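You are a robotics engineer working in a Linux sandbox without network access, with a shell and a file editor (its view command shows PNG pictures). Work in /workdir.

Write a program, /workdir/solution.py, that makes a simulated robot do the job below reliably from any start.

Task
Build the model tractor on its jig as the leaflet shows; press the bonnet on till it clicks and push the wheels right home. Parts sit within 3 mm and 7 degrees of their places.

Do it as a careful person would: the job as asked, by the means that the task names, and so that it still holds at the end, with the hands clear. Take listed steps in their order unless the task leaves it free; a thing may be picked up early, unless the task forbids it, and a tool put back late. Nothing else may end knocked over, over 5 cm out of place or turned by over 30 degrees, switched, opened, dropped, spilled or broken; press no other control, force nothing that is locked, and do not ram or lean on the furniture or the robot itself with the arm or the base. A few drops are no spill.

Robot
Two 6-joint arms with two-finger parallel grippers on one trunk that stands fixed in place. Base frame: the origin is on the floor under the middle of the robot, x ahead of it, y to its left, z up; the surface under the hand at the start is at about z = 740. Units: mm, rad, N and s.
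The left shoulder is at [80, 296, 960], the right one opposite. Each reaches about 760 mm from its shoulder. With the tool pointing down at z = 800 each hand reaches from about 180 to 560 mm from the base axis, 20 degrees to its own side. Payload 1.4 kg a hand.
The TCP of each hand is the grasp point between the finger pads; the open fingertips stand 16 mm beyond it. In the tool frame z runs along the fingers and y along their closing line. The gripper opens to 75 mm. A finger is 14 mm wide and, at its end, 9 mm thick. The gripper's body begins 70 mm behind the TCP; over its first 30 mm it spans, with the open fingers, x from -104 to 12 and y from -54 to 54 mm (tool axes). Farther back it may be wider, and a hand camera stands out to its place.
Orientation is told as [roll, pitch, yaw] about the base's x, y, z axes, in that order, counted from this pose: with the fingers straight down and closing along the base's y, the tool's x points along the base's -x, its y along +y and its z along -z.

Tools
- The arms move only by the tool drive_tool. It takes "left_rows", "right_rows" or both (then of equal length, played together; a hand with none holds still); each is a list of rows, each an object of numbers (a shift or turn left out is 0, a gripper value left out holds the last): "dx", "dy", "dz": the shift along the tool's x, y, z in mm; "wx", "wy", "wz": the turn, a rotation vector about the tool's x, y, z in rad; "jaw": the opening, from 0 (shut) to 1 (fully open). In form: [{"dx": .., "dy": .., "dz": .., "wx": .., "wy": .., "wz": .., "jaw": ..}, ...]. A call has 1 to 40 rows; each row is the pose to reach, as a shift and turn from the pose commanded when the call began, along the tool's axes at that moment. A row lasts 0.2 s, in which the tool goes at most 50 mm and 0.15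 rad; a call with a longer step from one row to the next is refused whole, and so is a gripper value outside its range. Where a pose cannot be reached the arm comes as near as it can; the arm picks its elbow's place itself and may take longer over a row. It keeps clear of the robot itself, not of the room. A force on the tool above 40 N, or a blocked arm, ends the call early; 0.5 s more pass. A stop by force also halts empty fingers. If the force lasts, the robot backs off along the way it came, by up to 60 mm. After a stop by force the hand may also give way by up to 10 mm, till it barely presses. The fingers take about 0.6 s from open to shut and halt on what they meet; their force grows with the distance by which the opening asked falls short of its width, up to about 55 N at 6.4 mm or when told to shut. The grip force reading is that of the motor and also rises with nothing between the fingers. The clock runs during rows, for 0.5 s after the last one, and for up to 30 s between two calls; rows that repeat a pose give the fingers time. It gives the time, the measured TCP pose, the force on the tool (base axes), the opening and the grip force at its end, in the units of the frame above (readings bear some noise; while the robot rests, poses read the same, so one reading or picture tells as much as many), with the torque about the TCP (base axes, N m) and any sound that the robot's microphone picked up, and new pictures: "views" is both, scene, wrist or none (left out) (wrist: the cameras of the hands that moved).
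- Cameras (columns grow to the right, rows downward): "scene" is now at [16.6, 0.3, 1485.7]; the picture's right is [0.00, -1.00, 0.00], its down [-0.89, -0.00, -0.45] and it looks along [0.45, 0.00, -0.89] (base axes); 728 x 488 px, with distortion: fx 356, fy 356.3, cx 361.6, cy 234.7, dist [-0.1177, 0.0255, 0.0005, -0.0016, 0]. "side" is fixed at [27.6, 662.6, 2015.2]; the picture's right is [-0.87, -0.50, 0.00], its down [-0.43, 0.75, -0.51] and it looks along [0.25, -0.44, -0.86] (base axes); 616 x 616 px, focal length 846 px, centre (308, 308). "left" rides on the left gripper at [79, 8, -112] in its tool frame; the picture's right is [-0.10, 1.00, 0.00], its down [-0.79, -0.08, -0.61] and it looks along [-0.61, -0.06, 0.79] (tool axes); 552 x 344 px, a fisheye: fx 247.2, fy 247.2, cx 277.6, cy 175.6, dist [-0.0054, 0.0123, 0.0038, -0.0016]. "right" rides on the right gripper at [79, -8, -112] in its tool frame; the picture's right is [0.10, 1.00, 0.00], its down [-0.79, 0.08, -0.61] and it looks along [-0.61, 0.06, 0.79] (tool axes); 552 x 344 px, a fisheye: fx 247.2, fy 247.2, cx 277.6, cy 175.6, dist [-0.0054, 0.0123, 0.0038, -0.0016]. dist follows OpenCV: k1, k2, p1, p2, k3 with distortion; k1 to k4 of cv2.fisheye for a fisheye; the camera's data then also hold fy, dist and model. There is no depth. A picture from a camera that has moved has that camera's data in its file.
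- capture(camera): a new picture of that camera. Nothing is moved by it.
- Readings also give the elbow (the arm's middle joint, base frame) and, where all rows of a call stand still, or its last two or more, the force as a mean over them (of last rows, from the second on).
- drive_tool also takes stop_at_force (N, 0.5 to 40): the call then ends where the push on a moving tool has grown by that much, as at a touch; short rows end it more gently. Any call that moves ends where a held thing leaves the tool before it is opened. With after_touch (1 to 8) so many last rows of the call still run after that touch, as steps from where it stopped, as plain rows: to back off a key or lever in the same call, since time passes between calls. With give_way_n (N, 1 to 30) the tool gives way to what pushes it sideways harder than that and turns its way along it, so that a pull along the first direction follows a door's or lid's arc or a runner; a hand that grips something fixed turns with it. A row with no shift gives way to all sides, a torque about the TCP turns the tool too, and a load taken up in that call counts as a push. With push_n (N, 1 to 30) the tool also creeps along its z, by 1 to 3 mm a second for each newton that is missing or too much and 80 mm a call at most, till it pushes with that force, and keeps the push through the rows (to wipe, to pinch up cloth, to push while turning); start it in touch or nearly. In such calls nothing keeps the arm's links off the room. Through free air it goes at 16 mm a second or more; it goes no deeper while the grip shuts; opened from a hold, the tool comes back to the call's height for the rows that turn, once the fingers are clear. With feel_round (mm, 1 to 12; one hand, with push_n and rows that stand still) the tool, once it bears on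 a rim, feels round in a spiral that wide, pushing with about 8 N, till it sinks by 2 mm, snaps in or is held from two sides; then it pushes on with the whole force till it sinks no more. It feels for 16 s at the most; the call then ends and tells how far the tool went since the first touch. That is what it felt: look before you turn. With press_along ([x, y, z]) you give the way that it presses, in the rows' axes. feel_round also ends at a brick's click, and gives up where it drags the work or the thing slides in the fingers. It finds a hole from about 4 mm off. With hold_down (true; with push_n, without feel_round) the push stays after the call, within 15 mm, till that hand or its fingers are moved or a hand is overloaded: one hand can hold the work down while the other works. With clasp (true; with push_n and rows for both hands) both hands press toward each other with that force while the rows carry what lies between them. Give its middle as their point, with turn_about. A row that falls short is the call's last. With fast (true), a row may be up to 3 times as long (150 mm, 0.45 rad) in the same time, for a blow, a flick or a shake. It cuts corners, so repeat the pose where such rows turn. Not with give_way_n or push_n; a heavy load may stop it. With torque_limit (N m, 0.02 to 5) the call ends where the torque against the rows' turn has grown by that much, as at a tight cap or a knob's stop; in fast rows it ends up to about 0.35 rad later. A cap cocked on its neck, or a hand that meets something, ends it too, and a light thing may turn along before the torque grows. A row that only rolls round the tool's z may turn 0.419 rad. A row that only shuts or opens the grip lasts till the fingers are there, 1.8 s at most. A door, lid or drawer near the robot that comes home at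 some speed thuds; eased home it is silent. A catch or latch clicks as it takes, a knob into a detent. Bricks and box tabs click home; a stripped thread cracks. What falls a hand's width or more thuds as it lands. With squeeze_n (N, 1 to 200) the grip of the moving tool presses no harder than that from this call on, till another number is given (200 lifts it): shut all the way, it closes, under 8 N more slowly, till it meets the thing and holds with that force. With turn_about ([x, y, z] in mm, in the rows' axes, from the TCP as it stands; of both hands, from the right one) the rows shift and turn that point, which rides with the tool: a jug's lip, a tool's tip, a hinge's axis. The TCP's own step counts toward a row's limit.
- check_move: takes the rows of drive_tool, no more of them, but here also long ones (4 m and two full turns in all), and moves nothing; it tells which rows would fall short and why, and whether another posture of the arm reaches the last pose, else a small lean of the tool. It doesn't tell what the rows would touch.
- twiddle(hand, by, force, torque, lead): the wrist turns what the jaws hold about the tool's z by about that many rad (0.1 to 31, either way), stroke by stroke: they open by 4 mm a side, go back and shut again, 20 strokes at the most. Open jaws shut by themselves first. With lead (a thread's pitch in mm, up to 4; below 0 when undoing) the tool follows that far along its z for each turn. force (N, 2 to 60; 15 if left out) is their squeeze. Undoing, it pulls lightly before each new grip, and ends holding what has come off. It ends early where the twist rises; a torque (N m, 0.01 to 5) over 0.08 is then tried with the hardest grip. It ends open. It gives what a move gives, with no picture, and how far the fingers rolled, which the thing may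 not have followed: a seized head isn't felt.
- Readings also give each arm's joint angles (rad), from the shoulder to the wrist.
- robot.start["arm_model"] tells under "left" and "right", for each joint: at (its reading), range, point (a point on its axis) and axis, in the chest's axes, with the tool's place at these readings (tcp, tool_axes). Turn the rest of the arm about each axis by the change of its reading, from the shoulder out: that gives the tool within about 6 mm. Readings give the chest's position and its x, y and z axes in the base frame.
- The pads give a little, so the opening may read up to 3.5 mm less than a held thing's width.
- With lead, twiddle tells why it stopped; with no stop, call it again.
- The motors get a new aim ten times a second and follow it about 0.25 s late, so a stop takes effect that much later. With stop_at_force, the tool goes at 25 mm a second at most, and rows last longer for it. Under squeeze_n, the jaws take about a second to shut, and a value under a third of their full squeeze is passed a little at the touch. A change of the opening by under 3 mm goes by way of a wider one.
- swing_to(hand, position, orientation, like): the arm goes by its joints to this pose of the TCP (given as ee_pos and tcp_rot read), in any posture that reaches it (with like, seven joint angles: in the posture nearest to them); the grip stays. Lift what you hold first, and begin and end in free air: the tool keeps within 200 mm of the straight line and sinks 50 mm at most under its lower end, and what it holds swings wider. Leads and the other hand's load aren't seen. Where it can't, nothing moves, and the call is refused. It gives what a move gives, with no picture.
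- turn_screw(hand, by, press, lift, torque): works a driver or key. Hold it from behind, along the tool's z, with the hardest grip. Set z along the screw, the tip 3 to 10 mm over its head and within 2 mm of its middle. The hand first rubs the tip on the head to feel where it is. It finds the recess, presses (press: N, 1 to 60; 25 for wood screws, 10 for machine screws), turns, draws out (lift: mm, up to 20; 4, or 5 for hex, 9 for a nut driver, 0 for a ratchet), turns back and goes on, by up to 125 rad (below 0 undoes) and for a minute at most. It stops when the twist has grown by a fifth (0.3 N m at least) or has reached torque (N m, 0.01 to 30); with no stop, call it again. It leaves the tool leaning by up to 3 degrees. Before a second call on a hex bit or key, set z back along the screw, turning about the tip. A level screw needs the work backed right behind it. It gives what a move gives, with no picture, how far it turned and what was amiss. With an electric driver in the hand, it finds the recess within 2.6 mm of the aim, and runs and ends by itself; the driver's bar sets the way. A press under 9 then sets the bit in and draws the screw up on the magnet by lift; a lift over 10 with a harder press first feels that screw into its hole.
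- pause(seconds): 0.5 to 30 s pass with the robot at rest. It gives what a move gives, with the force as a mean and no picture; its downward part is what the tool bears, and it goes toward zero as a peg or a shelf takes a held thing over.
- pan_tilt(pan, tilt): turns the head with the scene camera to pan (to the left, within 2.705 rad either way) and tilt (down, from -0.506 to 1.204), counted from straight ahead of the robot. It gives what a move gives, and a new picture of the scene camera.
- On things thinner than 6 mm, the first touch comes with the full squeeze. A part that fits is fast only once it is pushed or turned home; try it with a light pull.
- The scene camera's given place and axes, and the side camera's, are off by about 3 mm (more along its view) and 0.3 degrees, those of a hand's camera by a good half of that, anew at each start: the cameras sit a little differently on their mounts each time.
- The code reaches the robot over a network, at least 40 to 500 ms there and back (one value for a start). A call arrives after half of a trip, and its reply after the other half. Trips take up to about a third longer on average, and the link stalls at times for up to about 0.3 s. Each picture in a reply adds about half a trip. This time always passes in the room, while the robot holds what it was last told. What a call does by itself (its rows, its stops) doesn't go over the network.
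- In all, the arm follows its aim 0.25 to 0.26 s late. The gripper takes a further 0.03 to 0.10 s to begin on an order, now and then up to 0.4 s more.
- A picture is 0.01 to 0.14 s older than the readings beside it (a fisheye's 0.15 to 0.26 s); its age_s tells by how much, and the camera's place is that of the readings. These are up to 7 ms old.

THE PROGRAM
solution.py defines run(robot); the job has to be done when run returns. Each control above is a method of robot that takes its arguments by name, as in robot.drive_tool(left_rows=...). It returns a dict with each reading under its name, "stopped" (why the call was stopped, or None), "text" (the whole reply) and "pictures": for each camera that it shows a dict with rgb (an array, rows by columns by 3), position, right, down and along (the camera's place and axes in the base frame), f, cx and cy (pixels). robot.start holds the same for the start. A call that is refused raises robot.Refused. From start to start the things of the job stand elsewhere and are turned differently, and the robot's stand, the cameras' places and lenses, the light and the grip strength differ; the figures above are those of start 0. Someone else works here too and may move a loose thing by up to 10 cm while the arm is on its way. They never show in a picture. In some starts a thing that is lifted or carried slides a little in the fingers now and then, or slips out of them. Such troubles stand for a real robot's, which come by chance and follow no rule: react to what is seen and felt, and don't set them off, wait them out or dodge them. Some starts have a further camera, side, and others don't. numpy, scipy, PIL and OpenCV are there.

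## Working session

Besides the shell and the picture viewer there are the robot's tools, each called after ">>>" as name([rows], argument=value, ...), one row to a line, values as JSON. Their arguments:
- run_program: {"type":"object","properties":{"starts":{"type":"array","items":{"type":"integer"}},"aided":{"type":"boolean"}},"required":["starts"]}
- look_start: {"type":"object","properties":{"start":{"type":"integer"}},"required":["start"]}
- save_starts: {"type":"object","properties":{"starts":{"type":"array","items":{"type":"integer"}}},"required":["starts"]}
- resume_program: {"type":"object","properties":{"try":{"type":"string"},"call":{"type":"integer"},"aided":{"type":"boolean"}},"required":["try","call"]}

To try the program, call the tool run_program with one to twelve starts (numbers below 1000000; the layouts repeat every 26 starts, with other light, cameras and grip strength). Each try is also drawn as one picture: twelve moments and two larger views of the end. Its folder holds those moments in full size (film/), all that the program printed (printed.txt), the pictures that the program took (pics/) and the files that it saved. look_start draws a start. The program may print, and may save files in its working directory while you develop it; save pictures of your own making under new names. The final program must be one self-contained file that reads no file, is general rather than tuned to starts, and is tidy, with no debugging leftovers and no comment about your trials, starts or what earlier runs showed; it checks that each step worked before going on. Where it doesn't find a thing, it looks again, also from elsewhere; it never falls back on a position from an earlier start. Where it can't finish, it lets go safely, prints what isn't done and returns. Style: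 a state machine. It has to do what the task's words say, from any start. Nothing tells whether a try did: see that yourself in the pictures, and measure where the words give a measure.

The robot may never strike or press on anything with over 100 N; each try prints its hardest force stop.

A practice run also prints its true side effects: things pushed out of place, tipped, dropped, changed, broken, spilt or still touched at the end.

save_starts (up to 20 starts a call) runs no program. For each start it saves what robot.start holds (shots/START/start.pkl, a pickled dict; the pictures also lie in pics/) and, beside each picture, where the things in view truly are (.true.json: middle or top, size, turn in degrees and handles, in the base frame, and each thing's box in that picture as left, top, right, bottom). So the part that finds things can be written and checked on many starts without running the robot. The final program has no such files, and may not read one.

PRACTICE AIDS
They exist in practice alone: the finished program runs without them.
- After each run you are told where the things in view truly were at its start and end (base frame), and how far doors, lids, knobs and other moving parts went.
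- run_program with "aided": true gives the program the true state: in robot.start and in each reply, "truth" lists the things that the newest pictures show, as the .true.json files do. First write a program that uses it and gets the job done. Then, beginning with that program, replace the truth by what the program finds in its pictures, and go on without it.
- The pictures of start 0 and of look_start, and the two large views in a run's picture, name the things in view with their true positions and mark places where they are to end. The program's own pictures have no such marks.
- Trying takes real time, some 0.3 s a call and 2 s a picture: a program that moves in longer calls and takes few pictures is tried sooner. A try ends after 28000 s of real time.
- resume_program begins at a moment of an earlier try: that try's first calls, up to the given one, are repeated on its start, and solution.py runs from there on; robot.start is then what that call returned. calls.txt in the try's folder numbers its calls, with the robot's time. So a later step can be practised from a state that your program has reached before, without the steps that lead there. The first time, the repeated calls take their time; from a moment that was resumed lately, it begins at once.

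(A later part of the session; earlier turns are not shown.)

```bash
cd /workdir; cat src/80_hands.py src/85_fitting.py src/90_job.py
```

```text
# ----------------------------------------------------------------------------------------------
# What the hands do with a part
# ----------------------------------------------------------------------------------------------
FAIR_SHARE = 0.35


def held_leeway(arm, shift):
    """A held part can only slide and turn between the pads."""
    R = np.kron(np.eye(2), arm.tool[:3, :3])
    return R @ leeway((shift, 0.5, shift), (0.3, 1.5 * shift, 0.3)) @ R.T


class Hands:
    def __init__(self, cell):
        self.cell = cell

    def reach(self, arm, tool, way_out, length, within=2.0):
        """Brings the tool to a pose in free air."""
        stroke, aim = Stroke(arm, tool, way_out, length), tool
        for attempt in range(3):
            self.cell.strike(stroke, aim)
            miss = gap(arm.tool, tool)
            note('  reach', miss[:3], np.degrees(miss[3:]))
            if attempt == 0 and size(miss[:3]) < 3 * within:
                arm.learn_lags(stroke.ways)
            if size(miss[:3]) < within:
                return
            aim = nudged(aim, miss * min(1, 3 * within / size(miss[:3])))
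        if size(miss[:3]) > 2 * within:
            raise Setback(f'the {arm.side} hand does not get to its place')

    def grasp(self, arm, thing, grasp, width, doubt):
        """Closes a hand on a part, after a last look at it; gives the part's pose in the tool's frame."""
        cell = self.cell
        cell.travel(arm, arm.links_for(backed(thing.pose @ grasp))[0], open_for(width))
        fit = fit_edges(thing.shape, thing.pose, [cell.look(arm)], cell.bodies(thing), doubt)
        note('  refit', show(fit.pose, thing.pose), '%.2f %.0f' % (fit.share, fit.length), cell.robot.file)
        if fit.share < FAIR_SHARE and fit.length > 12:
            thing.examined = False
            raise Setback(f'the {thing.kind} is not where it was')
        tool = fit.pose @ grasp
        thing.place, thing.examined = fit.pose, False
        arm.errand = SimpleNamespace(tool=tool, back=backed(tool), opening=open_for(width))
        self.reach(arm, tool, -tool[:3, 2], BACK_OFF)
        cell.set_jaws(arm, 0)
        note('  width %.1f of %.1f' % (arm.opening, width), show(arm.tool, tool))
        if not width - 4.5 < arm.opening < width + 2:
            raise Setback(f'the {arm.side} hand has not got the {thing.kind} as meant')
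        meant = inv(arm.tool) @ tool
        return nudged(meant, np.r_[0, -meant[1, 3], 0, np.cross(meant[:3, 1], EY)]) @ inv(grasp)

    def take(self, thing, step):
        cell, arm = self.cell, step.arm
        cell.park(cell.other(arm))
        thing.place = step.place
        thing.hold(arm, self.grasp(arm, thing, step.grasp, step.width, leeway(0.7, 1)), step.width)
        arm.errand.back = shifted(arm.tool, EZ * LIFT)
        cell.slide(arm, arm.errand.back)
        self.check_grip(thing)
        arm.errand = None

    def hand_over(self, thing, step):
        cell, giver, taker = self.cell, step.arm, self.cell.other(step.arm)
        cell.park(taker)
        cell.travel(giver, giver.links_for(step.tool)[0])
        self.check_grip(thing)
        grip = self.grasp(taker, thing, step.grasp, step.width, leeway(2.5, 1))
        opening = open_for(thing.width)
        thing.hold(taker, grip, step.width)
        taker.errand = None
        cell.set_jaws(giver, opening)
        cell.slide(giver, backed(giver.tool, 45))
        self.check_grip(thing)

    def put_down(self, thing, place):
        cell, arm = self.cell, thing.hand
        cell.park(cell.other(arm))
        cell.travel(arm, arm.links_for(shifted(place, EZ * LIFT) @ inv(thing.grip))[0])
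        self.check_grip(thing)
        tool = place @ inv(thing.grip)
        cell.press(arm, tool, thing.middle, -1.0 * EZ)
        note('  down', show(arm.tool, tool))
        self.let_go(thing)

    def let_go(self, thing):
        cell, arm = self.cell, thing.hand
        openings = open_for(thing.width, np.array([SPARE_TO_LEAVE, 14, 20, 28]))
        room = Obstacles(cell.bodies(thing)).distance(hand_bodies(np.array([arm.tool] * 4), openings))
        cell.ease(arm)
        thing.place, thing.hand = thing.pose, None
        cell.set_jaws(arm, openings[np.argmax(np.minimum(room, (openings - thing.width) / 3))])
        arm.errand = SimpleNamespace(tool=arm.tool, back=backed(arm.tool), opening=arm.opening)
        cell.slide(arm, arm.errand.back)
        arm.errand = None

    def withdraw(self, arm):
        """After a setback: takes a hand back into free air, and notes the pose that let it down."""
        cell, held, errand = self.cell, self.cell.held_by(arm), arm.errand
        if held and arm.opening < held.width - 6:
            print(f'the {held.kind} has left the {arm.side} hand')
            held.forget()
        if errand:
            arm.errand = None
            arm.letdowns.append(errand.tool)
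            if not cell.held_by(arm):
                cell.set_jaws(arm, errand.opening)
            cell.slide(arm, errand.back)

    def measure_grip(self, thing, views, wide):
        """Finds how a held part lies between the fingers; gives the share of its edges that were found."""
        arm, others = thing.hand, self.cell.bodies(thing)
        prior = held_leeway(arm, 2.0 if wide else 0.5)
        down = unit(np.cross(arm.tool[:3, 1], np.cross(-EZ + 0.05 * arm.tool[:3, 2], arm.tool[:3, 1])))
        guesses = shifted(thing.pose, np.outer((0, 3.5, 7) if wide else (0,), down))
        fits = [fit_edges(thing.shape, guess, views, others, prior) for guess in guesses]
        fit = max(fits, key=lambda fit: fit.share - size(gap(thing.pose, fit.pose)[:3]) / 150)
        if wide:
            note('  grip', show(fit.pose, thing.pose), np.array([f.share for f in fits]) * 100, '%.0f' % fit.length, self.cell.robot.file)
        if fit.share >= FAIR_SHARE:
            thing.grip = inv(arm.tool) @ fit.pose
        return fit.share if fit.length > 12 else FAIR_SHARE

    def check_grip(self, thing):
        if self.measure_grip(thing, [self.cell.look(thing.hand)], True) < FAIR_SHARE:
            raise Setback(f'the {thing.kind} is not in the hand as it should be')
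# ----------------------------------------------------------------------------------------------
# Fitting a held part into its slot: short strokes, each aimed by what both hands' cameras show
# ----------------------------------------------------------------------------------------------
class Search:
    """Odds for where a hole truly lies, across the way in, from where the pictures put it."""

    STEP = 0.15

    def __init__(self, way_out):
        first = unit(np.cross(way_out, EY))
        a, b = np.mgrid[-22:23, -22:23] * self.STEP
        self.places = a[..., None] * first + b[..., None] * np.cross(way_out, first)
        self.odds = (1 + (a * a + b * b) / 0.6) ** -2.2

    def missed_at(self, place):
        self.odds *= 0.15 + 0.85 / (1 + np.exp(np.minimum((0.55 - size(self.places - place)) / 0.12, 50)))

    @property
    def best(self):
        return self.places.reshape(-1, 3)[ndimage.gaussian_filter(self.odds, 0.55 / self.STEP, mode='constant').argmax()]


class Fitting:
    def __init__(self, hands, thing, slot):
        self.hands, self.cell, self.thing, self.slot = hands, hands.cell, thing, slot
        self.arm, self.eyes, self.clicked = thing.hand, [thing.hand], False

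    @property
    def way_out(self):
        return self.cell.slot_pose(self.slot)[1]

    @property
    def seat(self):
        """The nearest of the poses, all alike, in which the part sits in its slot."""
        places = self.cell.slot_pose(self.slot)[0] @ symmetries(self.thing.kind)
        return places[apart(places, self.thing.pose)[1].argmin()]

    def nose(self, T):
        return apply(T, -self.slot.nose * self.way_out @ self.seat[:3, :3])

    def offset(self):
        """How far the part's nose is from home: along the way out, and across it."""
        off = self.nose(self.thing.pose) - self.nose(self.seat)
        return off @ self.way_out, off - self.way_out * (off @ self.way_out)

    def tool_at(self, height, aside=0.0):
        return shifted(self.seat, self.way_out * height + aside) @ inv(self.thing.grip)

    def look(self):
        """New views from the hands, and from them the pose of what the part goes onto."""
        cell, base = self.cell, self.cell.thing(self.slot.on)
        views = [cell.look(arm) for arm in self.eyes]
        guess, prior = (pose(), CHASSIS_LEEWAY) if base is cell.chassis else (base.place, leeway(0.5, 0.4))
        base.place = fit_edges(base.shape, guess, views, cell.bodies(base), prior).pose
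        return views

    def watch(self, wide=False):
        views = self.look()
        share = self.hands.measure_grip(self.thing, views, wide)
        if share < FAIR_SHARE and not wide:
            share = self.hands.measure_grip(self.thing, views, True)
        if share < FAIR_SHARE:
            raise Setback(f'the {self.thing.kind} is not in the hand as it should be')
        return share

    def post_observer(self):
        """Puts the other hand where it sees the part's leading side from a new direction, if it can."""
        cell, arm, thing, way_out, tool = self.cell, self.arm, self.thing, self.way_out, self.tool_at(0)
        skin = apply(shifted(self.seat, way_out * (self.slot.depth + 3)), thing.shape.skin)
        leading = skin[np.argsort(skin @ way_out)[:len(skin) // 2]]
        own = unit(leading.mean(0) - apply(arm.tool, arm.mount[:3, 3]))
        swept = [body for T in (tool, backed(tool)) for body in arm.bodies(arm.links_for(T)[0])]
        with suppress(Setback):
            self.eyes = [arm, cell.go_to_see([cell.other(arm)], leading[::len(leading) // 25], cell.bodies(thing),
                                             lambda d: 2 * np.abs(d @ own) + 1.5 * (d @ way_out) ** 2, 150, 330, swept)]

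    def approach(self, seat):
        cell, arm = self.cell, self.arm
        cell.park(cell.other(arm))
        cell.travel(arm, arm.links_for(shifted(seat, self.way_out * (self.slot.depth + HOVER)) @ inv(self.thing.grip))[0])
        self.post_observer()
        self.watch(wide=True)

    def enter(self):
        """Brings the part's nose into the mouth of its slot."""
        cell, arm, depth, way_out = self.cell, self.arm, self.slot.depth, self.way_out
        arm.errand = SimpleNamespace(tool=self.tool_at(0), back=arm.tool, opening=open_for(self.thing.width))
        stroke, search = Stroke(arm, self.tool_at(depth + 5), way_out, 16), Search(way_out)
        cell.strike(stroke, stroke.goal)
        arm.learn_lags(stroke.ways)
        share = self.watch()
        bias = gap(stroke.goal, arm.tool)
        note('  hover', off(self.thing.pose, self.seat), '%.2f' % share, 'bias', bias[:3], np.degrees(bias[3:]), 'base', show(cell.chassis.pose), len(self.eyes))
        for strokes in range(2, 16):
            aim = nudged(self.tool_at(depth - 3.5, search.best), -bias)
            cell.strike(stroke, aim)
            share = self.watch()
            height, aside = self.offset()
            note('  peck', search.best, '%.1f' % (height - depth), aside, off(self.thing.pose, self.seat), '%.2f' % share, cell.robot.file)
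            if height < depth - 1.8:
                return
            miss = gap(aim, arm.tool)[:3] - bias[:3]
            bias[:3] += (miss - way_out * (miss @ way_out)) / min(strokes, 3)
            search.missed_at(aside)
        raise Setback(f'the {self.thing.kind} does not go in')

    def push_home(self):
        cell, slot = self.cell, self.slot
        for force in slot.force * np.array([1, 1.6, 2.2]):
            reply = cell.press(self.arm, self.tool_at(0), self.nose(self.thing.pose), -self.way_out * force)
            self.clicked |= any(sound in reply['text'] for sound in ('click', 'snap'))
            share = self.watch()
            note('  pressed %.0f' % force, off(self.thing.pose, self.seat), '%.2f' % share, reply[self.arm.side + '_force'], 'base', show(cell.chassis.pose), cell.robot.file)
            if self.offset()[0] < 0.8 and (self.clicked or not slot.clicks):
                return

    def sits(self):
        """Whether the part, let go, is at its place."""
        thing, views = self.thing, self.look()
        fits = [fit_edges(thing.shape, guess, views, self.cell.bodies(thing), leeway(1, 2)) for guess in (self.seat, thing.place)]
        fit = max(fits, key=lambda fit: fit.share)
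        thing.place = fit.pose
        distance, angle = apart(fit.pose, self.seat)
        note('  sits', off(fit.pose, self.seat), '%.2f' % fit.share, self.cell.robot.file)
        return fit.share >= FAIR_SHARE and distance < 2 and angle < 5
# ----------------------------------------------------------------------------------------------
# The job as a state machine: each state does one step, checks it, and names the state to follow
# ----------------------------------------------------------------------------------------------
SETBACKS_PER_STEP = 8


class Job:
    def __init__(self, robot):
        self.cell = Cell(robot)
        self.survey, self.hands = Survey(self.cell), Hands(self.cell)
        self.todo, self.setbacks, self.ready = list(SLOTS), 0, False
        self.part = self.step = self.fitting = None

    def advance(self, state):
        try:
            return getattr(self, state)()
        except (Setback, self.cell.robot.Refused) as trouble:
            print(f'{state}: {trouble}')
            self.setbacks += 1
            return 'recover' if self.setbacks <= SETBACKS_PER_STEP else 'give_up'

    def set_up(self):
        cell, survey = self.cell, self.survey
        for arm in cell.arms:
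            cell.follow(arm, [arm.home], 32)
        survey.find_board()
        survey.take_stock()
        for arm in cell.arms:
            survey.calibrate(arm)
        survey.find_chassis()
        self.ready = True
        return 'choose'

    def choose(self):
        cell = self.cell
        if not self.todo:
            return 'finish'
        self.survey.take_stock()
        parts = [thing for thing in cell.loose() if thing.kind == self.todo[0].kind]
        found = [thing for thing in parts if thing.place is not None]
        if not found:
            self.survey.search(parts[0])
            return 'choose'
        self.part = min(found, key=lambda thing: len(found) > 1 and Plan(cell, thing, self.todo[0]).price)
        return 'plan' if self.part.examined else 'examine'

    def examine(self):
        self.survey.examine(self.part)
        return 'plan'

    def plan(self):
        self.step = Plan(self.cell, self.part, self.todo[0]).step
        if self.step is None:
            print(f'no grasp takes the {self.part.kind} to its place')
            return 'give_up'
        return self.step.kind

    def take(self):
        self.hands.take(self.part, self.step)
        return 'plan'

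    def hand_over(self):
        self.hands.hand_over(self.part, self.step)
        return 'plan'

    def put_down(self):
        self.hands.put_down(self.part, self.step.place)
        return 'examine'

    def insert(self):
        self.fitting = Fitting(self.hands, self.part, self.todo[0])
        self.fitting.approach(self.step.place)
        return 'enter'

    def enter(self):
        self.fitting.enter()
        return 'push_home'

    def push_home(self):
        self.fitting.push_home()
        return 'release'

    def release(self):
        self.hands.let_go(self.part)
        return 'check'

    def check(self):
        if not self.fitting.sits():
            print(f'the {self.part.kind} does not sit right')
        self.part.slot, self.setbacks = self.todo.pop(0), 0
        return 'choose'

    def recover(self):
        for arm in self.cell.arms:
            self.hands.withdraw(arm)
        if not self.ready:
            return 'set_up'
        if self.part and self.part.hand:
            self.hands.check_grip(self.part)
            return 'plan'
        return 'choose'

    def give_up(self):
        print('not done:', '; '.join(slot.name for slot in self.todo))

    def finish(self):
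        self.cell.park(*self.cell.arms)
        print('the tractor is built')


def run(robot):
    job, state = Job(robot), 'set_up'
    while state:
        state = job.advance(state)
```

```bash
cd /workdir; cat src/65_cell.py src/68_survey.py
```

```text
# ----------------------------------------------------------------------------------------------
# The robot among the things: moves that keep clear of them, and looks at them
# ----------------------------------------------------------------------------------------------
def between(A, B, step):
    """Poses on the straight way from A (left out) to B."""
    distance, angle = apart(A, B)
    count = int(max(distance, 3 * angle) / step) + 1
    return nudged(A, np.outer(np.arange(1, count + 1) / count, gap(A, B)))


class Cell:
    def __init__(self, robot):
        self.robot, self.random = robot, np.random.default_rng(1)
        self.arms = [Arm(robot.start, side) for side in ('left', 'right')]
        self.balances = {camera: np.ones(3) for camera in ('left', 'right', 'scene')}
        self.chassis = Thing('chassis', pose())
        self.things = [self.chassis] + [Thing(kind) for kind in MAIN_PAINTS for slot in SLOTS if slot.kind == kind]
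        self.views, self.head, self.sound_samples = [], None, []
        self.set_board(pose((420, 0, 750)))

    def set_board(self, board):
        self.board = board
        for arm in self.arms:
            arm.calibration.from_base = inv(board)

    def other(self, arm):
        return self.arms[arm is self.arms[0]]

    def thing(self, kind):
        return next(thing for thing in self.things if thing.kind == kind)

    def loose(self):
        return [thing for thing in self.things[1:] if not thing.slot and not thing.hand]

    def missing(self):
        return [thing for thing in self.loose() if thing.place is None]

    def held_by(self, arm):
        return next((thing for thing in self.things if thing.hand is arm), None)

    def slot_pose(self, slot):
        """Where a part belongs, and the way that it comes out."""
        base = self.thing(slot.on).pose
        return base @ slot.place, base[:3, :3] @ slot.way_out

    def bodies(self, *left_out):
        return FIXTURES + [thing.body for thing in self.things if thing not in left_out and thing.pose is not None]

    def robot_bodies(self, *arms):
        return [body for arm in arms for body in arm.bodies(finger=FINGER, palm=PALM)]

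    # -- room to move ---------------------------------------------------------------------------
    def obstacles(self, arm, more=()):
        return Obstacles([*self.bodies(self.held_by(arm)), *self.other(arm).bodies(), *more])

    def clearance(self, arm, links, obstacles, rough=False, opening=None):
        moving, held = arm.bodies(links, opening), self.held_by(arm)
        moving += [(held.shape, moving[-1][1] @ held.grip)] if held else []
        pts = corners(moving)
        return np.minimum(np.minimum(ground_distance(pts), furniture_distance(pts, self.board)).min(-1),
                          obstacles.distance(moving, rough=rough))

    def vias(self, arm, ends):
        """Postures above and behind the ends of a move, toward home, and some at random."""
        tools = arm.tool_at(ends)
        near, margin = arm.links_for(np.concatenate([shifted(tools, EZ * d) for d in (25, 60, 110)]
                                                    + [backed(tools, d) for d in (30, 80, 150)]), 1)
        folded = [ends + share * (arm.home - ends) * (0, 1, 1, 1, 0, 0) for share in (0.15, 0.3, 0.6, 1.0)]
        drawn = ends[0] + self.random.random((30, 6)) * (ends[1] - ends[0])
        drawn += self.random.random((30, 1)) * (arm.home - drawn) + self.random.normal(0, 0.2, (30, 6))
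        return np.clip(np.vstack([near[margin > 0.04], *folded, arm.home, *arm.trail, drawn]),
                       arm.chain.lo + 0.04, arm.chain.hi - 0.04)

    def route(self, arm, goal, opening=None):
        """Link angles to pass on a clear way to the goal, or None."""
        ends, obstacles = np.array([arm.links, goal]), self.obstacles(arm)
        room = self.clearance(arm, ends, obstacles, False, opening) * 0.8 - 1.5

        def clear(links, rough):
            need = np.minimum((room + effort(links[:, None] - ends) / 6).min(1), FIELD_RANGE - 2)
            return self.clearance(arm, links, obstacles, rough, opening) >= need

        @lru_cache(None)
        def passable(a, b):
            links = np.linspace(nodes[a], nodes[b], 2 + int(lengths[a, b] / 14))
            return clear(links[1::2], True).all() and clear(links, False).all()

        vias = self.vias(arm, ends)
        nodes = np.vstack([ends, vias[clear(vias, True)]])
        lengths = effort(nodes[:, None] - nodes) + 20
        for _ in range(70):
            onward, path = shortest_path(lengths, indices=1, return_predecessors=True)[1], [0]
            if onward[0] < 0:
                break
            while path[-1] != 1:
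                path.append(onward[path[-1]])
            blocked = next((edge for edge in zip(path, path[1:]) if not passable(*sorted(edge))), None)
            if blocked is None:
                return list(nodes[path[1:]])
            lengths[blocked] = lengths[blocked[::-1]] = np.inf
        return None

    # -- moves ----------------------------------------------------------------------------------
    def drive(self, arm, commands, passed=(), opening=None):
        """Plays commanded poses; passed holds the link angles that they are to bring about."""
        commands = within_row_limits(arm.command, commands)
        while commands:
            now, commands = commands[:40], commands[40:]
            rows = as_rows(arm.command, now)
            if opening is not None:
                rows[0]['jaw'] = float(np.clip(opening / FULL_OPENING, 0, 1))
            reply = self.robot.drive_tool(**{arm.side + '_rows': rows})
            arm.command = now[-1]
            if reply['stopped']:
                break
        for each in self.arms:
            each.read(reply, passed if each is arm and not reply['stopped'] else ())
        if reply['stopped']:
            arm.command = read_pose(reply, arm.side)
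            raise Setback(f"the {arm.side} hand was {reply['stopped']}")
        return reply

    def follow(self, arm, path, step, rest=2, opening=None):
        path = paced(arm, path, step)
        commands = arm.chain.fk(arm.led(path))
        return self.drive(arm, [*commands] + [commands[-1]] * rest, path, opening)

    def travel(self, arm, goal, opening=None, way=None):
        way = way or self.route(arm, goal, opening)
        if way is None:
            raise Setback(f'the {arm.side} hand has no clear way')
        arm.trail, arm.errand = arm.trail[-10:] + [arm.links, *way[:-1]], None
        self.follow(arm, way, 32, opening=opening)

    def slide(self, arm, tool, step=7):
        """A straight move of the tool."""
        links, margin = arm.links_for(between(arm.tool, tool, 6))
        if margin.min() < 0.01:
            raise Setback(f'the {arm.side} hand is at the end of its reach')
        return self.follow(arm, links, step)

    def strike(self, stroke, aim):
        path, commands = stroke.rows(aim)
        return self.drive(stroke.arm, stroke.arm.chain.fk(commands), path)

    def press(self, arm, tool, point, force):
        """A straight move of the tool, at whose end it presses with a force."""
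        path = paced(arm, arm.links_for(between(arm.tool, tool, 6))[0], 5)
        path = np.vstack([path, [path[-1]] * 5])
        share = np.clip(np.arange(len(path)) - len(path) + 7, 0, 4) / 4
        return self.drive(arm, arm.chain.fk(arm.led(path) + np.outer(share, arm.bearing(point, force))), path)

    def ease(self, arm):
        """Takes the load off the joints."""
        now, slack = arm.chain.ik(arm.command)[0], arm.links + arm.SAG
        return self.drive(arm, arm.chain.fk(np.linspace(now, slack, 3)[1:]))

    def set_jaws(self, arm, opening):
        return self.drive(arm, [arm.command], opening=opening)

    def park(self, *arms):
        """Takes arms home, in an order that leaves each a way."""
        arms = [arm for arm in arms if effort(arm.links - arm.home) > 30]
        while arms:
            arm, way = next(((arm, way) for arm in arms for way in [self.route(arm, arm.home)] if way), (arms[0], None))
            self.travel(arm, arm.home, way=way)
            arms.remove(arm)

    # -- looks ----------------------------------------------------------------------------------
    def look(self, arm):
        picture = self.robot.capture(camera=arm.side)['pictures'][arm.side]
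        calibration = arm.calibration
        arm.q = arm.chain.ik(camera_pose(picture) @ inv(arm.read_mount))[0]
        guess, spread = calibration.camera(arm.q, arm.slack)[0], calibration.spread(arm.q, arm.slack)
        located = locate_camera(picture['rgb'], Lens(picture), guess, spread)
        if located:
            calibration.learn(arm.q, arm.slack, *located)
        view = self.view(arm.side, picture, calibration.camera(arm.q, arm.slack)[0], 1.0 if located else 0.3)
        self.views = self.views[-39:] + [view]
        return view

    def view(self, camera, picture, cam, trust):
        self.balances[camera] = white_balance(picture['rgb'], self.balances[camera])
        return View(picture, cam, self.robot_bodies(*self.arms), self.balances[camera], trust)

    def viewpoints(self, arm, target, near, far, count=2500):
        """Link angles and camera poses, at random, that show a point above the fingers."""
        draw = self.random.uniform
        toward = apply(self.board, target) - arm.chain.points[0]
        R = (spin(EZ, np.degrees(np.arctan2(toward[1], toward[0])) + draw(-20, 20, count))
             @ spin(EY, draw(-65, 10, count)) @ spin(EX, draw(-50, 50, count)) @ spin(EZ, draw(-115, 115, count)))
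        cams = inv(self.board) @ R @ pose(R=TOOL_DOWN) @ arm.mount
        rays = arm.lens.rays(np.stack([draw(100, 455, count), draw(50, 120, count)], 1))
        cams[:, :3, 3] = target - (cams[:, :3, :3] @ rays[..., None])[..., 0] * draw(near, far, (count, 1))
        tools = cams @ inv(arm.mount)
        lowest = 35 if len(arm.calibration.samples) > 1 else 140
        good = (arm.chain.ik(self.board @ tools)[1] > 0.15) & (tools[:, 2, 3] > lowest) & (cams[:, 2, 3] > 70)
        if not good.any():
            return np.zeros((0, 6)), cams[good]
        links, margin = arm.links_for(tools[good], 1)
        return links[margin > 0.1], cams[good][margin > 0.1]

    def go_to_see(self, arms, pts, hidden_by, price, near=150, far=270, keep_off=()):
        """Takes one of the arms to where some points show best; price rates the directions of view."""
        target, choices = pts.mean(0), []
        for arm in arms:
            links, cams = self.viewpoints(arm, target, near, far)
            sight = target - cams[:, :3, 3]
            marks = in_frame(arm.lens, apply(inv(cams), MAT_MARKS), 10)
            mat = (marks[1] & (marks[0][..., 1] < 170) & (size(MAT_MARKS - cams[:, None, :3, 3]) < 380)).sum(1)
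            costs = (price(unit(sight)) + size(sight) / 100 + effort(links - arm.links) / 1200
                     + np.maximum(12 - mat, 0) / 4)
            best, obstacles = np.argsort(costs), self.obstacles(arm, keep_off)
            for rough, kept in ((True, 40), (False, 25)):
                best = best[self.clearance(arm, links[best], obstacles, rough) > 18][:kept] if len(best) else best
            bodies = hidden_by + self.robot_bodies(self.other(arm))
            for i in best:
                d = pts - cams[i, :3, 3]
                own = hand_bodies(cams[i] @ inv(arm.mount), arm.opening, FINGER, PALM)
                shown = in_frame(arm.lens, apply(inv(cams[i]), pts), 12)[1]
                shown &= reach_along(bodies + own, cams[i, :3, 3], unit(d)) > size(d) - 1
                choices.append((costs[i] + 4 * (1 - shown.mean()), arm, links[i]))
        for _, arm, links in sorted(choices, key=lambda choice: choice[0])[:8]:
            way = self.route(arm, links)
            if way:
                self.travel(arm, links, way=way)
                return arm
        raise Setback('no hand can look there')

    def look_from_head(self):
        picture = self.robot.capture(camera='scene')['pictures']['scene']
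        guess = inv(self.board) @ camera_pose(picture)
        located = locate_head(picture, guess)
        if located is not None:
            self.follow_board(located)
        return self.view('scene', picture, guess if located is None else located, 0.3)

    def follow_board(self, head):
        """Notices from the head's pose in the board frame whether the board has slid, and allows for it."""
        if self.head is None:
            self.head = head
        slide = gap(pose(), head @ inv(self.head)) * (1, 1, 0, 0, 0, 1)
        note('  board', slide[:2], '%.2f' % np.degrees(slide[5]))
        if size(slide[:2]) + 150 * abs(slide[5]) > 1.5:
            self.head, slide = head, nudged(pose(), slide)
            self.set_board(self.board @ inv(slide))
            for arm, samples in zip(self.arms, self.sound_samples):
                if samples:
                    arm.calibration.refit([(q, slack, slide @ cam, weight) for q, slack, cam, weight in samples])
        self.sound_samples = [arm.calibration.samples for arm in self.arms]
# ----------------------------------------------------------------------------------------------
# Finding the board and the parts
# ----------------------------------------------------------------------------------------------
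MAT_HEIGHT = 750.0
HEAD_AIMS = [(0, 1.05), (0, 0.9), (0.3, 1.0), (-0.3, 1.0), (0, 1.2), (0.6, 0.9), (-0.6, 0.9)]
SEARCH_SPOTS = [(60, -60), (60, 60), (120, -230), (-20, -250), (-100, 0), (100, 260), (-60, 280), (0, 420), (0, -420)]
CHASSIS_LEEWAY = leeway((0.7, 0.7, 0.2), (0.15, 0.2, 0.4))


def cube(middle, half):
    return np.asarray(middle) + box(pm(half), pm(half), (0, half), '')[0][0]


def slanted(d):
    """A price for directions of view: least for one that is steep, but clear of the glare from above."""
    return 6 * (d[:, 2] + 0.83) ** 2 + 8 * np.maximum(-d[:, 2] - 0.9, 0)


def differs(pts, before, after):
    """Whether the colours at some points have changed from one view to another."""
    colours = [view.colours(view.pixels(pts)[0][None])[0] for view in (before, after)]
    return (size(colours[0] - colours[1]) > 45).mean() > 0.15


class Survey:
    def __init__(self, cell):
        self.cell, self.overview, self.mistakes = cell, None, []

    def find_board(self):
        for pan, tilt in HEAD_AIMS:
            board = find_board(self.cell.robot.pan_tilt(pan=pan, tilt=tilt)['pictures']['scene'], MAT_HEIGHT)
            if board is not None:
                return self.cell.set_board(board)
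        raise Setback('the board is not to be seen')

    def calibrate(self, arm):
        """Looks at the mat's corners and at the chassis, to learn where the camera and the fingers truly are."""
        cell = self.cell
        targets = [(-60, 230 * arm.sign, 0), (100, 230 * arm.sign, 0), (0, 70, 50), (0, -55, 60)]
        for attempt in range(9):
            if len(arm.calibration.samples) < len(targets):
                cell.go_to_see([arm], cube(targets[len(arm.calibration.samples)], 20), [],
                               lambda d: 2 * (d[:, 2] + 1) + cell.random.random(len(d)), 200, 300)
                view = cell.look(arm)
                if attempt == 0:
                    self.find_fingers(arm, view)
        cell.park(arm)
        if len(arm.calibration.samples) < len(targets):
            raise Setback(f"the {arm.side} camera does not find the mat's grid")

    @staticmethod
    def find_fingers(arm, view):
        fingers = Shape(both_sides(moved(FINGER.solids, pose(EY * arm.opening / 2)), 1), 2)
        view = copy(view)
        view.cam, view.eye, view.robot, view.trust = arm.read_mount, arm.read_mount[:3, 3], [(PALM, pose())], 1.0
        fit = fit_edges(fingers, pose(), [view], [], leeway(1.7, 0.2))
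        arm.mount = inv(fit.pose) @ arm.read_mount
        note('mount', show(fit.pose), '%.2f' % fit.share)

    def find_chassis(self):
        cell = self.cell
        fit = fit_edges(CHASSIS, pose(), cell.views, cell.bodies(cell.chassis), CHASSIS_LEEWAY)
        note('chassis', show(fit.pose), '%.2f' % fit.share)
        if fit.share < 0.35:
            raise Setback('the chassis is not on its jig')
        cell.chassis.place = fit.pose

    def take_stock(self):
        """From the head: notices which loose parts have moved, and finds those whose places are not known."""
        cell = self.cell
        cell.park(*cell.arms)
        before, self.overview = self.overview, cell.look_from_head()
        for thing in cell.loose():
            if before and thing.place is not None and differs(apply(thing.place, thing.shape.skin), before, self.overview):
                note('changed', thing.kind)
                thing.forget()
        self.find_in_holders(self.overview)
        self.find_in(self.overview)

    def find_in_holders(self, view):
        cell = self.cell
        for thing in cell.missing():
            for place in HOLDERS.get(thing.kind, []):
                if not any(size(T[:3, 3] - place) < 15 for shape, T in cell.bodies() if shape is thing.shape):
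                    patch = Patch(view, place + thing.shape.middle, 80, 1.5, cell.bodies())
                    found = match(thing.shape, pose(place), [patch], 3)
                    note('holder', thing.kind, '%.2f' % found.quality)
                    if found.quality > 0.06:
                        thing.place = pose(place)
                        break

    def find_in(self, view):
        cell = self.cell
        if not cell.missing():
            return
        patch = Patch(view, np.array([60, 0, 8.0]), (280, 560), 2.0, cell.bodies())
        for thing in cell.missing():
            spots = [spot for spot in patch.spots(thing.kind)
                     if not any(kind == thing.kind and size(spot[:2] - at[:2]) < 20 for kind, at in self.mistakes)]
            rivals = sum(MAIN_PAINTS[other.kind] == MAIN_PAINTS[thing.kind] for other in cell.missing())
            found = max((recognise(thing.kind, spot, [view], cell.bodies(), 4 + 0.5 * thing.shape.radius)
                         for spot in spots[:rivals + 1]), key=lambda found: found.worth, default=None)
            if found and found.quality > 0.15:
                thing.place = found.pose
                patch.allow_for(*thing.body)

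    def search(self, thing):
        """Looks round with the hands for a part that the head does not see."""
        cell = self.cell
        for x, y in SEARCH_SPOTS:
            with suppress(Setback):
                arm = cell.go_to_see(cell.arms, cube((x, y, 0), 45), cell.bodies(), lambda d: d[:, 0] + d[:, 2], 230, 330)
                self.find_in(cell.look(arm))
                cell.park(arm)
            if thing.place is not None:
                return
        self.mistakes = []
        raise Setback(f'the {thing.kind} is not to be seen')

    def examine(self, thing):
        """Finds how a part lies, from two sides or more; and its neighbours too, where they show."""
        cell, views = self.cell, []
        spot, pts = thing.middle, apply(thing.place, thing.shape.skin[::len(thing.shape.skin) // 25])
        for _ in range(4):
            seen = np.array([unit(spot - view.eye) for view in views] + [EZ])
            arm = cell.go_to_see(cell.arms, pts, cell.bodies(thing),
                                 lambda d: slanted(d) + 12 * np.maximum(d @ seen.T - 0.75, 0).sum(1), 160, 260)
            views.append(cell.look(arm))
            if len(views) > 1 and self.identify(thing, views):
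                break
        else:
            self.mistakes.append((thing.kind, spot))
            thing.forget()
        if not thing.examined:
            raise Setback(f'the {thing.kind} is not where it seemed to be')
        for other in cell.loose():
            if other.place is not None and not other.examined and size(other.middle - spot) < 130:
                pts = apply(other.place, other.shape.skin)
                if all(view.sees(pts, cell.bodies(other)).mean() > 0.7 for view in views):
                    self.identify(other, views)

    def identify(self, thing, views):
        """Sets the pose of the part that the views show at a thing's place: itself, or one of its paint and size."""
        cell = self.cell
        rivals = {other.kind: other for other in cell.loose() if not other.examined and other.kind not in HOLDERS
                  and MAIN_PAINTS[other.kind] == MAIN_PAINTS[thing.kind]}
        found, which = max(((recognise(kind, thing.middle, views, cell.bodies(thing), 4 + 0.4 * thing.shape.radius), other)
                            for kind, other in {**rivals, thing.kind: thing}.items()), key=lambda pair: pair[0].worth)
        note('  identify', thing.kind, which.kind, 'q%.2f e%.2f' % (found.quality, found.share), show(found.pose))
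        if found.share < 0.42 or found.quality < (0.3 if found.share < 0.58 else 0.12):
            return False
        thing.forget()
        which.place, which.examined = found.pose, True
        return True
```

```bash
cd /workdir; cat dev/hooks.py dev/world.py dev/r8.py dev/r9.py dev/x.py dev/mk.py dev/ed.py
```

```text
# ---- development hooks (never in the final file) ----
import pickle, glob, os, time, json
np.set_printoptions(precision=1, suppress=True, linewidth=170)
NAMES={'engine block':'engine','radiator':'radiator','exhaust stack':'exhaust','steering wheel':'steering wheel','tractor seat':'seat','mudguard':'mudguard','big rear wheel':'rear wheel','small front wheel':'front wheel','bonnet':'bonnet','tractor chassis':'chassis'}
CENTRE={'bonnet':(0,0,16),'seat':(0,-0.8,19),'mudguard':(7,0,20.2),'engine':(0,0,15),'radiator':(0,0,20),'steering wheel':(0,0,6),'exhaust':(0,0,26),'front wheel':(0,0,0),'rear wheel':(0,0,0),'chassis':(0,0,66)}
def from_truth(t,B):
    kind=NAMES[t['name']]; R=spin(EZ,t['yaw']+90)
    if t.get('tilt',0)>45:
        if kind in('mudguard','engine'): R=R@spin(EY,-90 if abs(t['tilt']-90)<20 or kind=='engine' else 60)
        if kind=='radiator': R=R@spin(EX,90)
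        if kind=='seat': R=R@spin(EX,69)
    return kind,pose(np.array(t['centre'])-B[:3,3])@R@pose(-np.array(CENTRE[kind],float))
_files={}
class Spy:
    def __init__(self,robot,count=0): self.__dict__.update(robot=robot,count=count,start=robot.start,Refused=robot.Refused,last=robot.start,truth=robot.start.get('truth'),file=None)
    def __getattr__(self,name):
        f=getattr(self.robot,name)
        def call(**k):
            self.count+=1; r=f(**k); self.last=r
            if r.get('truth'): self.truth=r['truth']
            if name=='drive_tool':
                t=first(r['text']).strip(' |')
                if t and (t!=self.__dict__.get('said') or 'heard' in t): note('   >>',self.count,t[:300])
                self.said=t
            for cam,p in (r.get('pictures') or {}).items():
                fs=sorted(glob.glob(f'pics/*_{cam}.png'),key=lambda f:int(f[5:].split('_')[0]))
                if fs: _files[id(p['rgb'])]=(p['rgb'],os.path.abspath(fs[-1])); self.file=fs[-1]
            for key in list(_files)[:-80]: del _files[key]
            return r
        return call
def _shapes():
    d={k:v for k,v in globals().items() if isinstance(v,Shape)}; d.update({'S'+k:v for k,v in SHAPES.items()}); d.update({'F%d'%i:f[0] for i,f in enumerate(FIXTURES)}); d.update({'slot%d'%i:s for i,s in enumerate(SLOTS)}); return d
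def snap(name,obj,spy):
    ids={id(v):k for k,v in _shapes().items()}
    class P(pickle.Pickler):
        def persistent_id(self,o):
            if o is spy: return ('robot',)
            if isinstance(o,type) and globals().get(o.__name__) is o and o.__module__==Shape.__module__: return ('class',o.__name__)
            if id(o) in ids: return ('shape',ids[id(o)])
            if isinstance(o,np.ndarray) and id(o) in _files: return ('rgb',_files[id(o)][1])
    with open(f'snap_{spy.count:04d}_{name}.pkl'.replace(' ',''),'wb') as f: P(f).dump(obj)
def unsnap(path,spy=None):
    sh=_shapes()
    class U(pickle.Unpickler):
        def persistent_load(self,k):
            if k[0]=='robot': return spy
            if k[0]=='class': return globals()[k[1]]
            if k[0]=='shape': return sh[k[1]]
            rgb=cv2.imread(k[1])[:,:,::-1].copy(); _files[id(rgb)]=(rgb,k[1]); return rgb
    path=sorted(glob.glob(path))[-1]
    if spy: spy.count=int(os.path.basename(path).split('_')[1])
    return U(open(path,'rb')).load()
def show(T,ref=None):
    d=gap(np.eye(4),T if ref is None else inv(ref)@T); return '(%.1f %.1f %.1f|%.1f %.1f %.1f)'%(*d[:3],*np.degrees(d[3:]))
def first(text): return ' | '.join(l for l in text.split('\n') if not l.startswith(('left_','right_','t:','chest','head')) and 'joints allow' not in l)
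_print=print
def note(*a):
    with open('log.txt','a') if 'runs/' in os.getcwd() else open('/dev/stdout','a') as f: _print(*a,file=f)
def print(*a,**k):
    _print(*a,**k)
    if 'runs/' in os.getcwd(): note('!!',*a)
def drive_job(job,state,spy,stop=()):
    while state and state not in stop:
        t0=time.process_time(); w0=time.time(); snap(state,(job,state),spy); c0=spy.count
        name=job.todo[0].name if job.todo else ''
        if state not in('plan',): note(f'[{c0}] {state} {name}')
        new=job.advance(state)
        if state in('set_up',) or time.process_time()-t0>20: note(f'    ({state}: cpu {time.process_time()-t0:.0f} real {time.time()-w0:.0f})')
        state=new
    snap('end',(job,state),spy)
def start_number(): return int(os.getcwd().split('start')[-1])
def slots_named(*names): return [next(s for s in SLOTS if s.name==n) for n in names]
def tell_truth(job,kind=None):
    job.cell.robot.capture(camera='scene')
    for t in job.cell.robot.truth or []:
        k=NAMES.get(t['name'])
        if k and (kind is None or k in kind): note('   truth',k,np.array(t['centre'])-job.cell.board[:3,3],t['yaw'],t.get('tilt'))
def off(T,ref):
    d=gap(ref,T); return '[%.1f %.1f %.1f|%.1f %.1f %.1f]'%(*d[:3],*np.degrees(d[3:]))
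exec(open('/workdir/dev/lib.py').read())
import inspect
def use(*fs):
    for f in fs: exec(compile(open('/workdir/dev/'+f).read(),f,'exec'),inspect.stack()[1].frame.f_globals)
use('hooks.py')
def fake_cell(s):
    st=pickle.load(open(f'/workdir/shots/{s}/start.pkl','rb')); c=Cell(SimpleNamespace(start=st)); B=board_true(s); c.set_board(B)
    for a in c.arms: a.q=a.home.copy()
    c.things=[c.chassis]
    for t in truths(s%26):
        if t['name'] in NAMES and 'chassis' not in t['name']: c.things.append(Thing(*from_truth(t,B)))
    return c
def closeup(v,target,span,bodies=(),others=(),px=440,g=0.7,text=''):
    z=np.asarray(target,float)-v.eye; dist=norm(z); z=unit(z); x=unit(np.cross(z,EZ if z[2]>-0.97 else EX)); R=np.stack([x,np.cross(z,x),z],1); f=px*dist/span; q=(np.arange(px)-px/2+0.5)/f
    uv=v.lens.project(np.stack([*np.meshgrid(q,q),np.ones((px,px))],-1)@R.T@v.cam[:3,:3]).astype(np.float32)
    im=gam(cv2.remap(v.rgb,uv,None,cv2.INTER_LANCZOS4)[:,:,::-1].copy(),g)
    for k,(sh,T) in enumerate(bodies):
        E=sh.edges; eye=apply(inv(T),v.eye); d=E.p-eye; a,b=(E.n1*unit(d)).sum(1),(E.n2*unit(d)).sum(1)
        i=np.nonzero((a*b<0)|(E.sharp&(np.maximum(a,b)<-0.12)))[0]; i=i[v.sees(apply(T,E.p[i]),[o for o in others if o[0] is not sh])]; i=i[sh.hits(eye,unit(d[i]))[0]>size(d[i])-0.8]
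        cc=(apply(T,E.p[i])-v.eye)@R
        for p in cc[:,:2]/cc[:,2:]*f+px/2-0.5: cv2.circle(im,(int(p[0]*8),int(p[1]*8)),7,[(0,255,0),(255,0,255),(0,255,255),(255,128,0)][k%4],-1,cv2.LINE_AA,3)
    cv2.putText(im,text or '%.0f'%dist,(5,15),0,0.45,(0,255,255)); return im
def out(ims,cols=3,f='a'): mont(ims,f'/workdir/v/{f}.png',cols,1)
def surveys(run='020'):
    return {int(f.split('start')[1].split('/')[0]):unsnap(f) for f in sorted(glob.glob(f'/workdir/runs/{run}_start*/snap*survey.pkl'))}
def relocated(run='020'):
    S=surveys(run); f=f'/workdir/dev/cams{run}.pkl'
    if not os.path.exists(f):
        D={}
        for s,c in S.items():
            for a in c.arms:
                vs=[(i,v) for i,v in enumerate(c.views) if v.arm is a and v.trust==1]; k=Calibration(a.chain,a.mount,c.board)
                for (i,v),(q,sl,cam,w) in zip(vs,a.calibration.samples):
                    r=locate_camera(v.rgb,v.lens,k.camera(q,sl)[0],k.spread(q,sl))
                    if r: k.learn(q,sl,*r); D[s,i]=k.camera(q,sl)[0]
                D[s,a.side]=(k.terms,k.doubt,k.samples,k.rest)
        pickle.dump(D,open(f,'wb'))
    D=pickle.load(open(f,'rb'))
    for s,c in S.items():
        for a in c.arms: k=a.calibration; k.terms,k.doubt,k.samples,k.rest=D[s,a.side]
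        for v in c.views+[c.head_view]: v.balance=white_balance(v.rgb,np.ones(3))
        v.cam=Grid(v.rgb,v.lens).settle(shifted(v.cam,-5*EZ),(3,2.5,2,2,1.5,1.5,1.5,1.2,1.2))[0]; v.eye=v.cam[:3,3]
        for i,v in enumerate(c.views):
            if (s,i) in D: M=D[s,i]@inv(v.cam); v.cam=D[s,i]; v.eye=v.cam[:3,3]; n=0 if v.arm.side=='left' else 9; v.robot=[(sh,M@T if n<=j<n+9 else T) for j,(sh,T) in enumerate(v.robot)]
            else: v.trust=0.05
    return S
def versus(kind,T,tr,B):
    c=apply(T,CENTRE[kind])-(np.array(tr['centre'])-B[:3,3]); tilt=np.degrees(np.arccos(np.clip(T[2,2],-1,1))); yaw=np.degrees(np.arctan2(-T[1,1],-T[0,1]))
    per={'engine':180,'radiator':180,'steering wheel':120,'exhaust':1e-3}.get(kind,360)
    return c,tilt-tr.get('tilt',0),(yaw-tr['yaw']+per/2)%per-per/2
def loose(c): return [(t,tr) for t,tr in zip(c.things[1:],[t for t in c.truth if t['name'] in NAMES and 'chassis' not in t['name']])]
def outline(im,lens,cam,bodies,col=(0,255,0),s=1.0,off=(0,0)):
    for sh,T in bodies:
        for v,_ in sh.solids:
            p=apply(inv(cam)@T,v)
            if p[:,2].min()<5: continue
            uv=((lens.project(p)-off+0.5)*s-0.5)
            cv2.polylines(im,[(cv2.convexHull(uv.astype(np.float32))*8).astype(np.int32)],True,col,1,cv2.LINE_AA,3)
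def job_of(run,start,name='end'):
    return unsnap(f'/workdir/runs/{run}_start{start}/snap_*{name}.pkl')[0]
def why(c,arm,th,site,some,way_out,spare,over=8):
    tools=((site@symmetries(th.kind))[:,None]@some.tools).reshape(-1,4,4); op=np.tile(open_for(some.widths,spare),len(symmetries(th.kind))); w=np.tile(some.widths,len(symmetries(th.kind)))
    k=tools[:,2,2]<0.2; tools,op,w=tools[k],op[k],w[k]
    k=arm.chain.ik(c.board@tools)[1]>-0.05; tools,op,w=tools[k],op[k],w[k]
    if not len(tools): return 'unreachable'
    ends=np.stack([tools,backed(tools),shifted(tools,way_out),shifted(tools,-over*unit(way_out))]); links,m=arm.links_for(ends,1)
    bulk=corners(arm.limbs(links[:3],ends[:3])+[(PALM_HULL,ends[:3])]); whole=np.concatenate([bulk,corners(hand_bodies(ends[:3],op)[:2])],-2); ob=Obstacles(c.bodies(th))
    x,y,z=np.moveaxis(whole,-1,0)
    D=dict(reach=(m.min(0)-0.06)*100,tip=ground_distance(corners(hand_bodies(tools,op,FINGER,PALM))).min(-1)+0.5,bulk=ground_distance(bulk).min((0,2))-5,furn=furniture_distance(whole,c.board).min((0,2))-2,
      obst=np.min([ob.distance(hand_bodies(p,op),12.0) for p in (tools,backed(tools,20),backed(tools),shifted(tools,way_out))],0)-0.5)
    A=np.array(list(D.values())); ok=(A>=0).all(0); i=np.minimum(A,0).sum(0).argmax() if not ok.any() else A.min(0).argmax()
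    return f'{ok.sum()}/{len(tools)} best w{w[i]:.0f} z{np.round(tools[i,:3,2],1)} '+' '.join(f'{k}:{v[i]:.0f}' for k,v in D.items() if v[i]<0)
exec(open('/workdir/dev/world.py').read())
# stock from the start's head picture is unreliable; use truth + rests
note=lambda *a:L.append(' '.join(a).replace('left','L').replace('right','R').replace('take/','t').replace('insert/','i').replace('hand_over/','H').replace('put_down/','P').replace('  plan ',''))
for s in map(int,sys.argv[1:]):
    c=fake_cell(s); res=[]; t0=time.time()
    for t in c.things[1:]:
        if t.kind not in HOLDERS: t.place=set_down(t.shape,t.place) if beyond_mat(t.middle)>30 or beyond_mat(t.middle)<-30 else t.place
    for sl in SLOTS:
        ts=[t for t in c.things if t.kind==sl.kind and not t.slot]; L=[]
        if not ts: res.append(sl.kind[:3]+':-'); continue
        ps=[]
        for t in ts:
            L=[]; p=Plan(c,t,sl); ps.append((p.price,L[-1] if L else 'NONE',t))
        pr,txt,t=min(ps,key=lambda x:x[0]); t.slot=sl; t.place=c.slot_pose(sl)[0]
        if pr>2.9 or any(np.isinf(x[0]) for x in ps): res.append(sl.kind[:3]+':'+txt.replace(' ','')+('(other NONE)' if len(ps)>1 and any(np.isinf(x[0]) for x in ps) else ''))
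    print(s,c.board[:2,3].astype(int),'%.0fs'%(time.time()-t0),*res,flush=True)
exec(open('/workdir/dev/world.py').read())
note=lambda *a:None
for s in map(int,sys.argv[2:]):
    c=fake_cell(s)
    for t in c.things[1:]:
        if t.kind not in HOLDERS: t.place=set_down(t.shape,t.place) if beyond_mat(t.middle)>30 or beyond_mat(t.middle)<-30 else t.place
    for sl in SLOTS:
        ts=[t for t in c.things if t.kind==sl.kind and not t.slot]
        if not ts: continue
        if sl.kind[:3] in sys.argv[1]:
            some=grasps(sl.kind); place,wo=c.slot_pose(sl)
            f=[why(c,a,ts[0],place,some,wo*(sl.depth+HOVER),SPARE_TO_LEAVE) for a in c.arms]
            if all(x[:2] in('0/','un') for x in f): print(s,c.board[:2,3],'FIT',sl.name,*f,sep=' | ')
            for t in ts if 'left' not in sl.name else []:
                f=[why(c,a,t,t.place,some,EZ*LIFT,SPARE_TO_TAKE) for a in c.arms]
                if all(x[:2] in('0/','un') for x in f): print(s,c.board[:2,3],'PICK',t.kind,np.round(t.middle),*f,sep=' | ')
        ts[0].slot=sl; ts[0].place=c.slot_pose(sl)[0]
def run(robot):
    spy=Spy(robot); job=Job(spy)
    order={4:['steering wheel','mudguard, right','mudguard, left'],5:['mudguard, left','mudguard, right','steering wheel'],3:['rear wheel, right','front wheel, right'],6:['front wheel, right','rear wheel, right'],7:['rear wheel, left','rear wheel, right'],8:['front wheel, left','front wheel, right']}[start_number()]
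    job.todo=slots_named(*order)
    drive_job(job,'set_up',spy)
    import resource; print('rss',resource.getrusage(resource.RUSAGE_SELF).ru_maxrss//1024,'cpu',time.process_time())
"""usage: mk.py [exp.py]  -> writes solution.py from src/*.py (+ the experiment, which overrides run)"""
import glob,sys
src='\n\n'.join(open(f).read().rstrip('\n')+'\n' for f in sorted(glob.glob('/workdir/src/*.py')))
for f in sys.argv[1:]: src+='\n\n'+open(f).read()
compile(src,'solution.py','exec')
open('/workdir/solution.py','w').write(src); print(len(src.splitlines()),'lines')
def sub(p,*pairs):
    import glob
    p=glob.glob('/workdir/src/'+p+'*')[0] if '/' not in p else p
    s=open(p).read()
    for a,b in pairs:
        assert s.count(a)==1,(p,a,s.count(a)); s=s.replace(a,b)
    open(p,'w').write(s)
```

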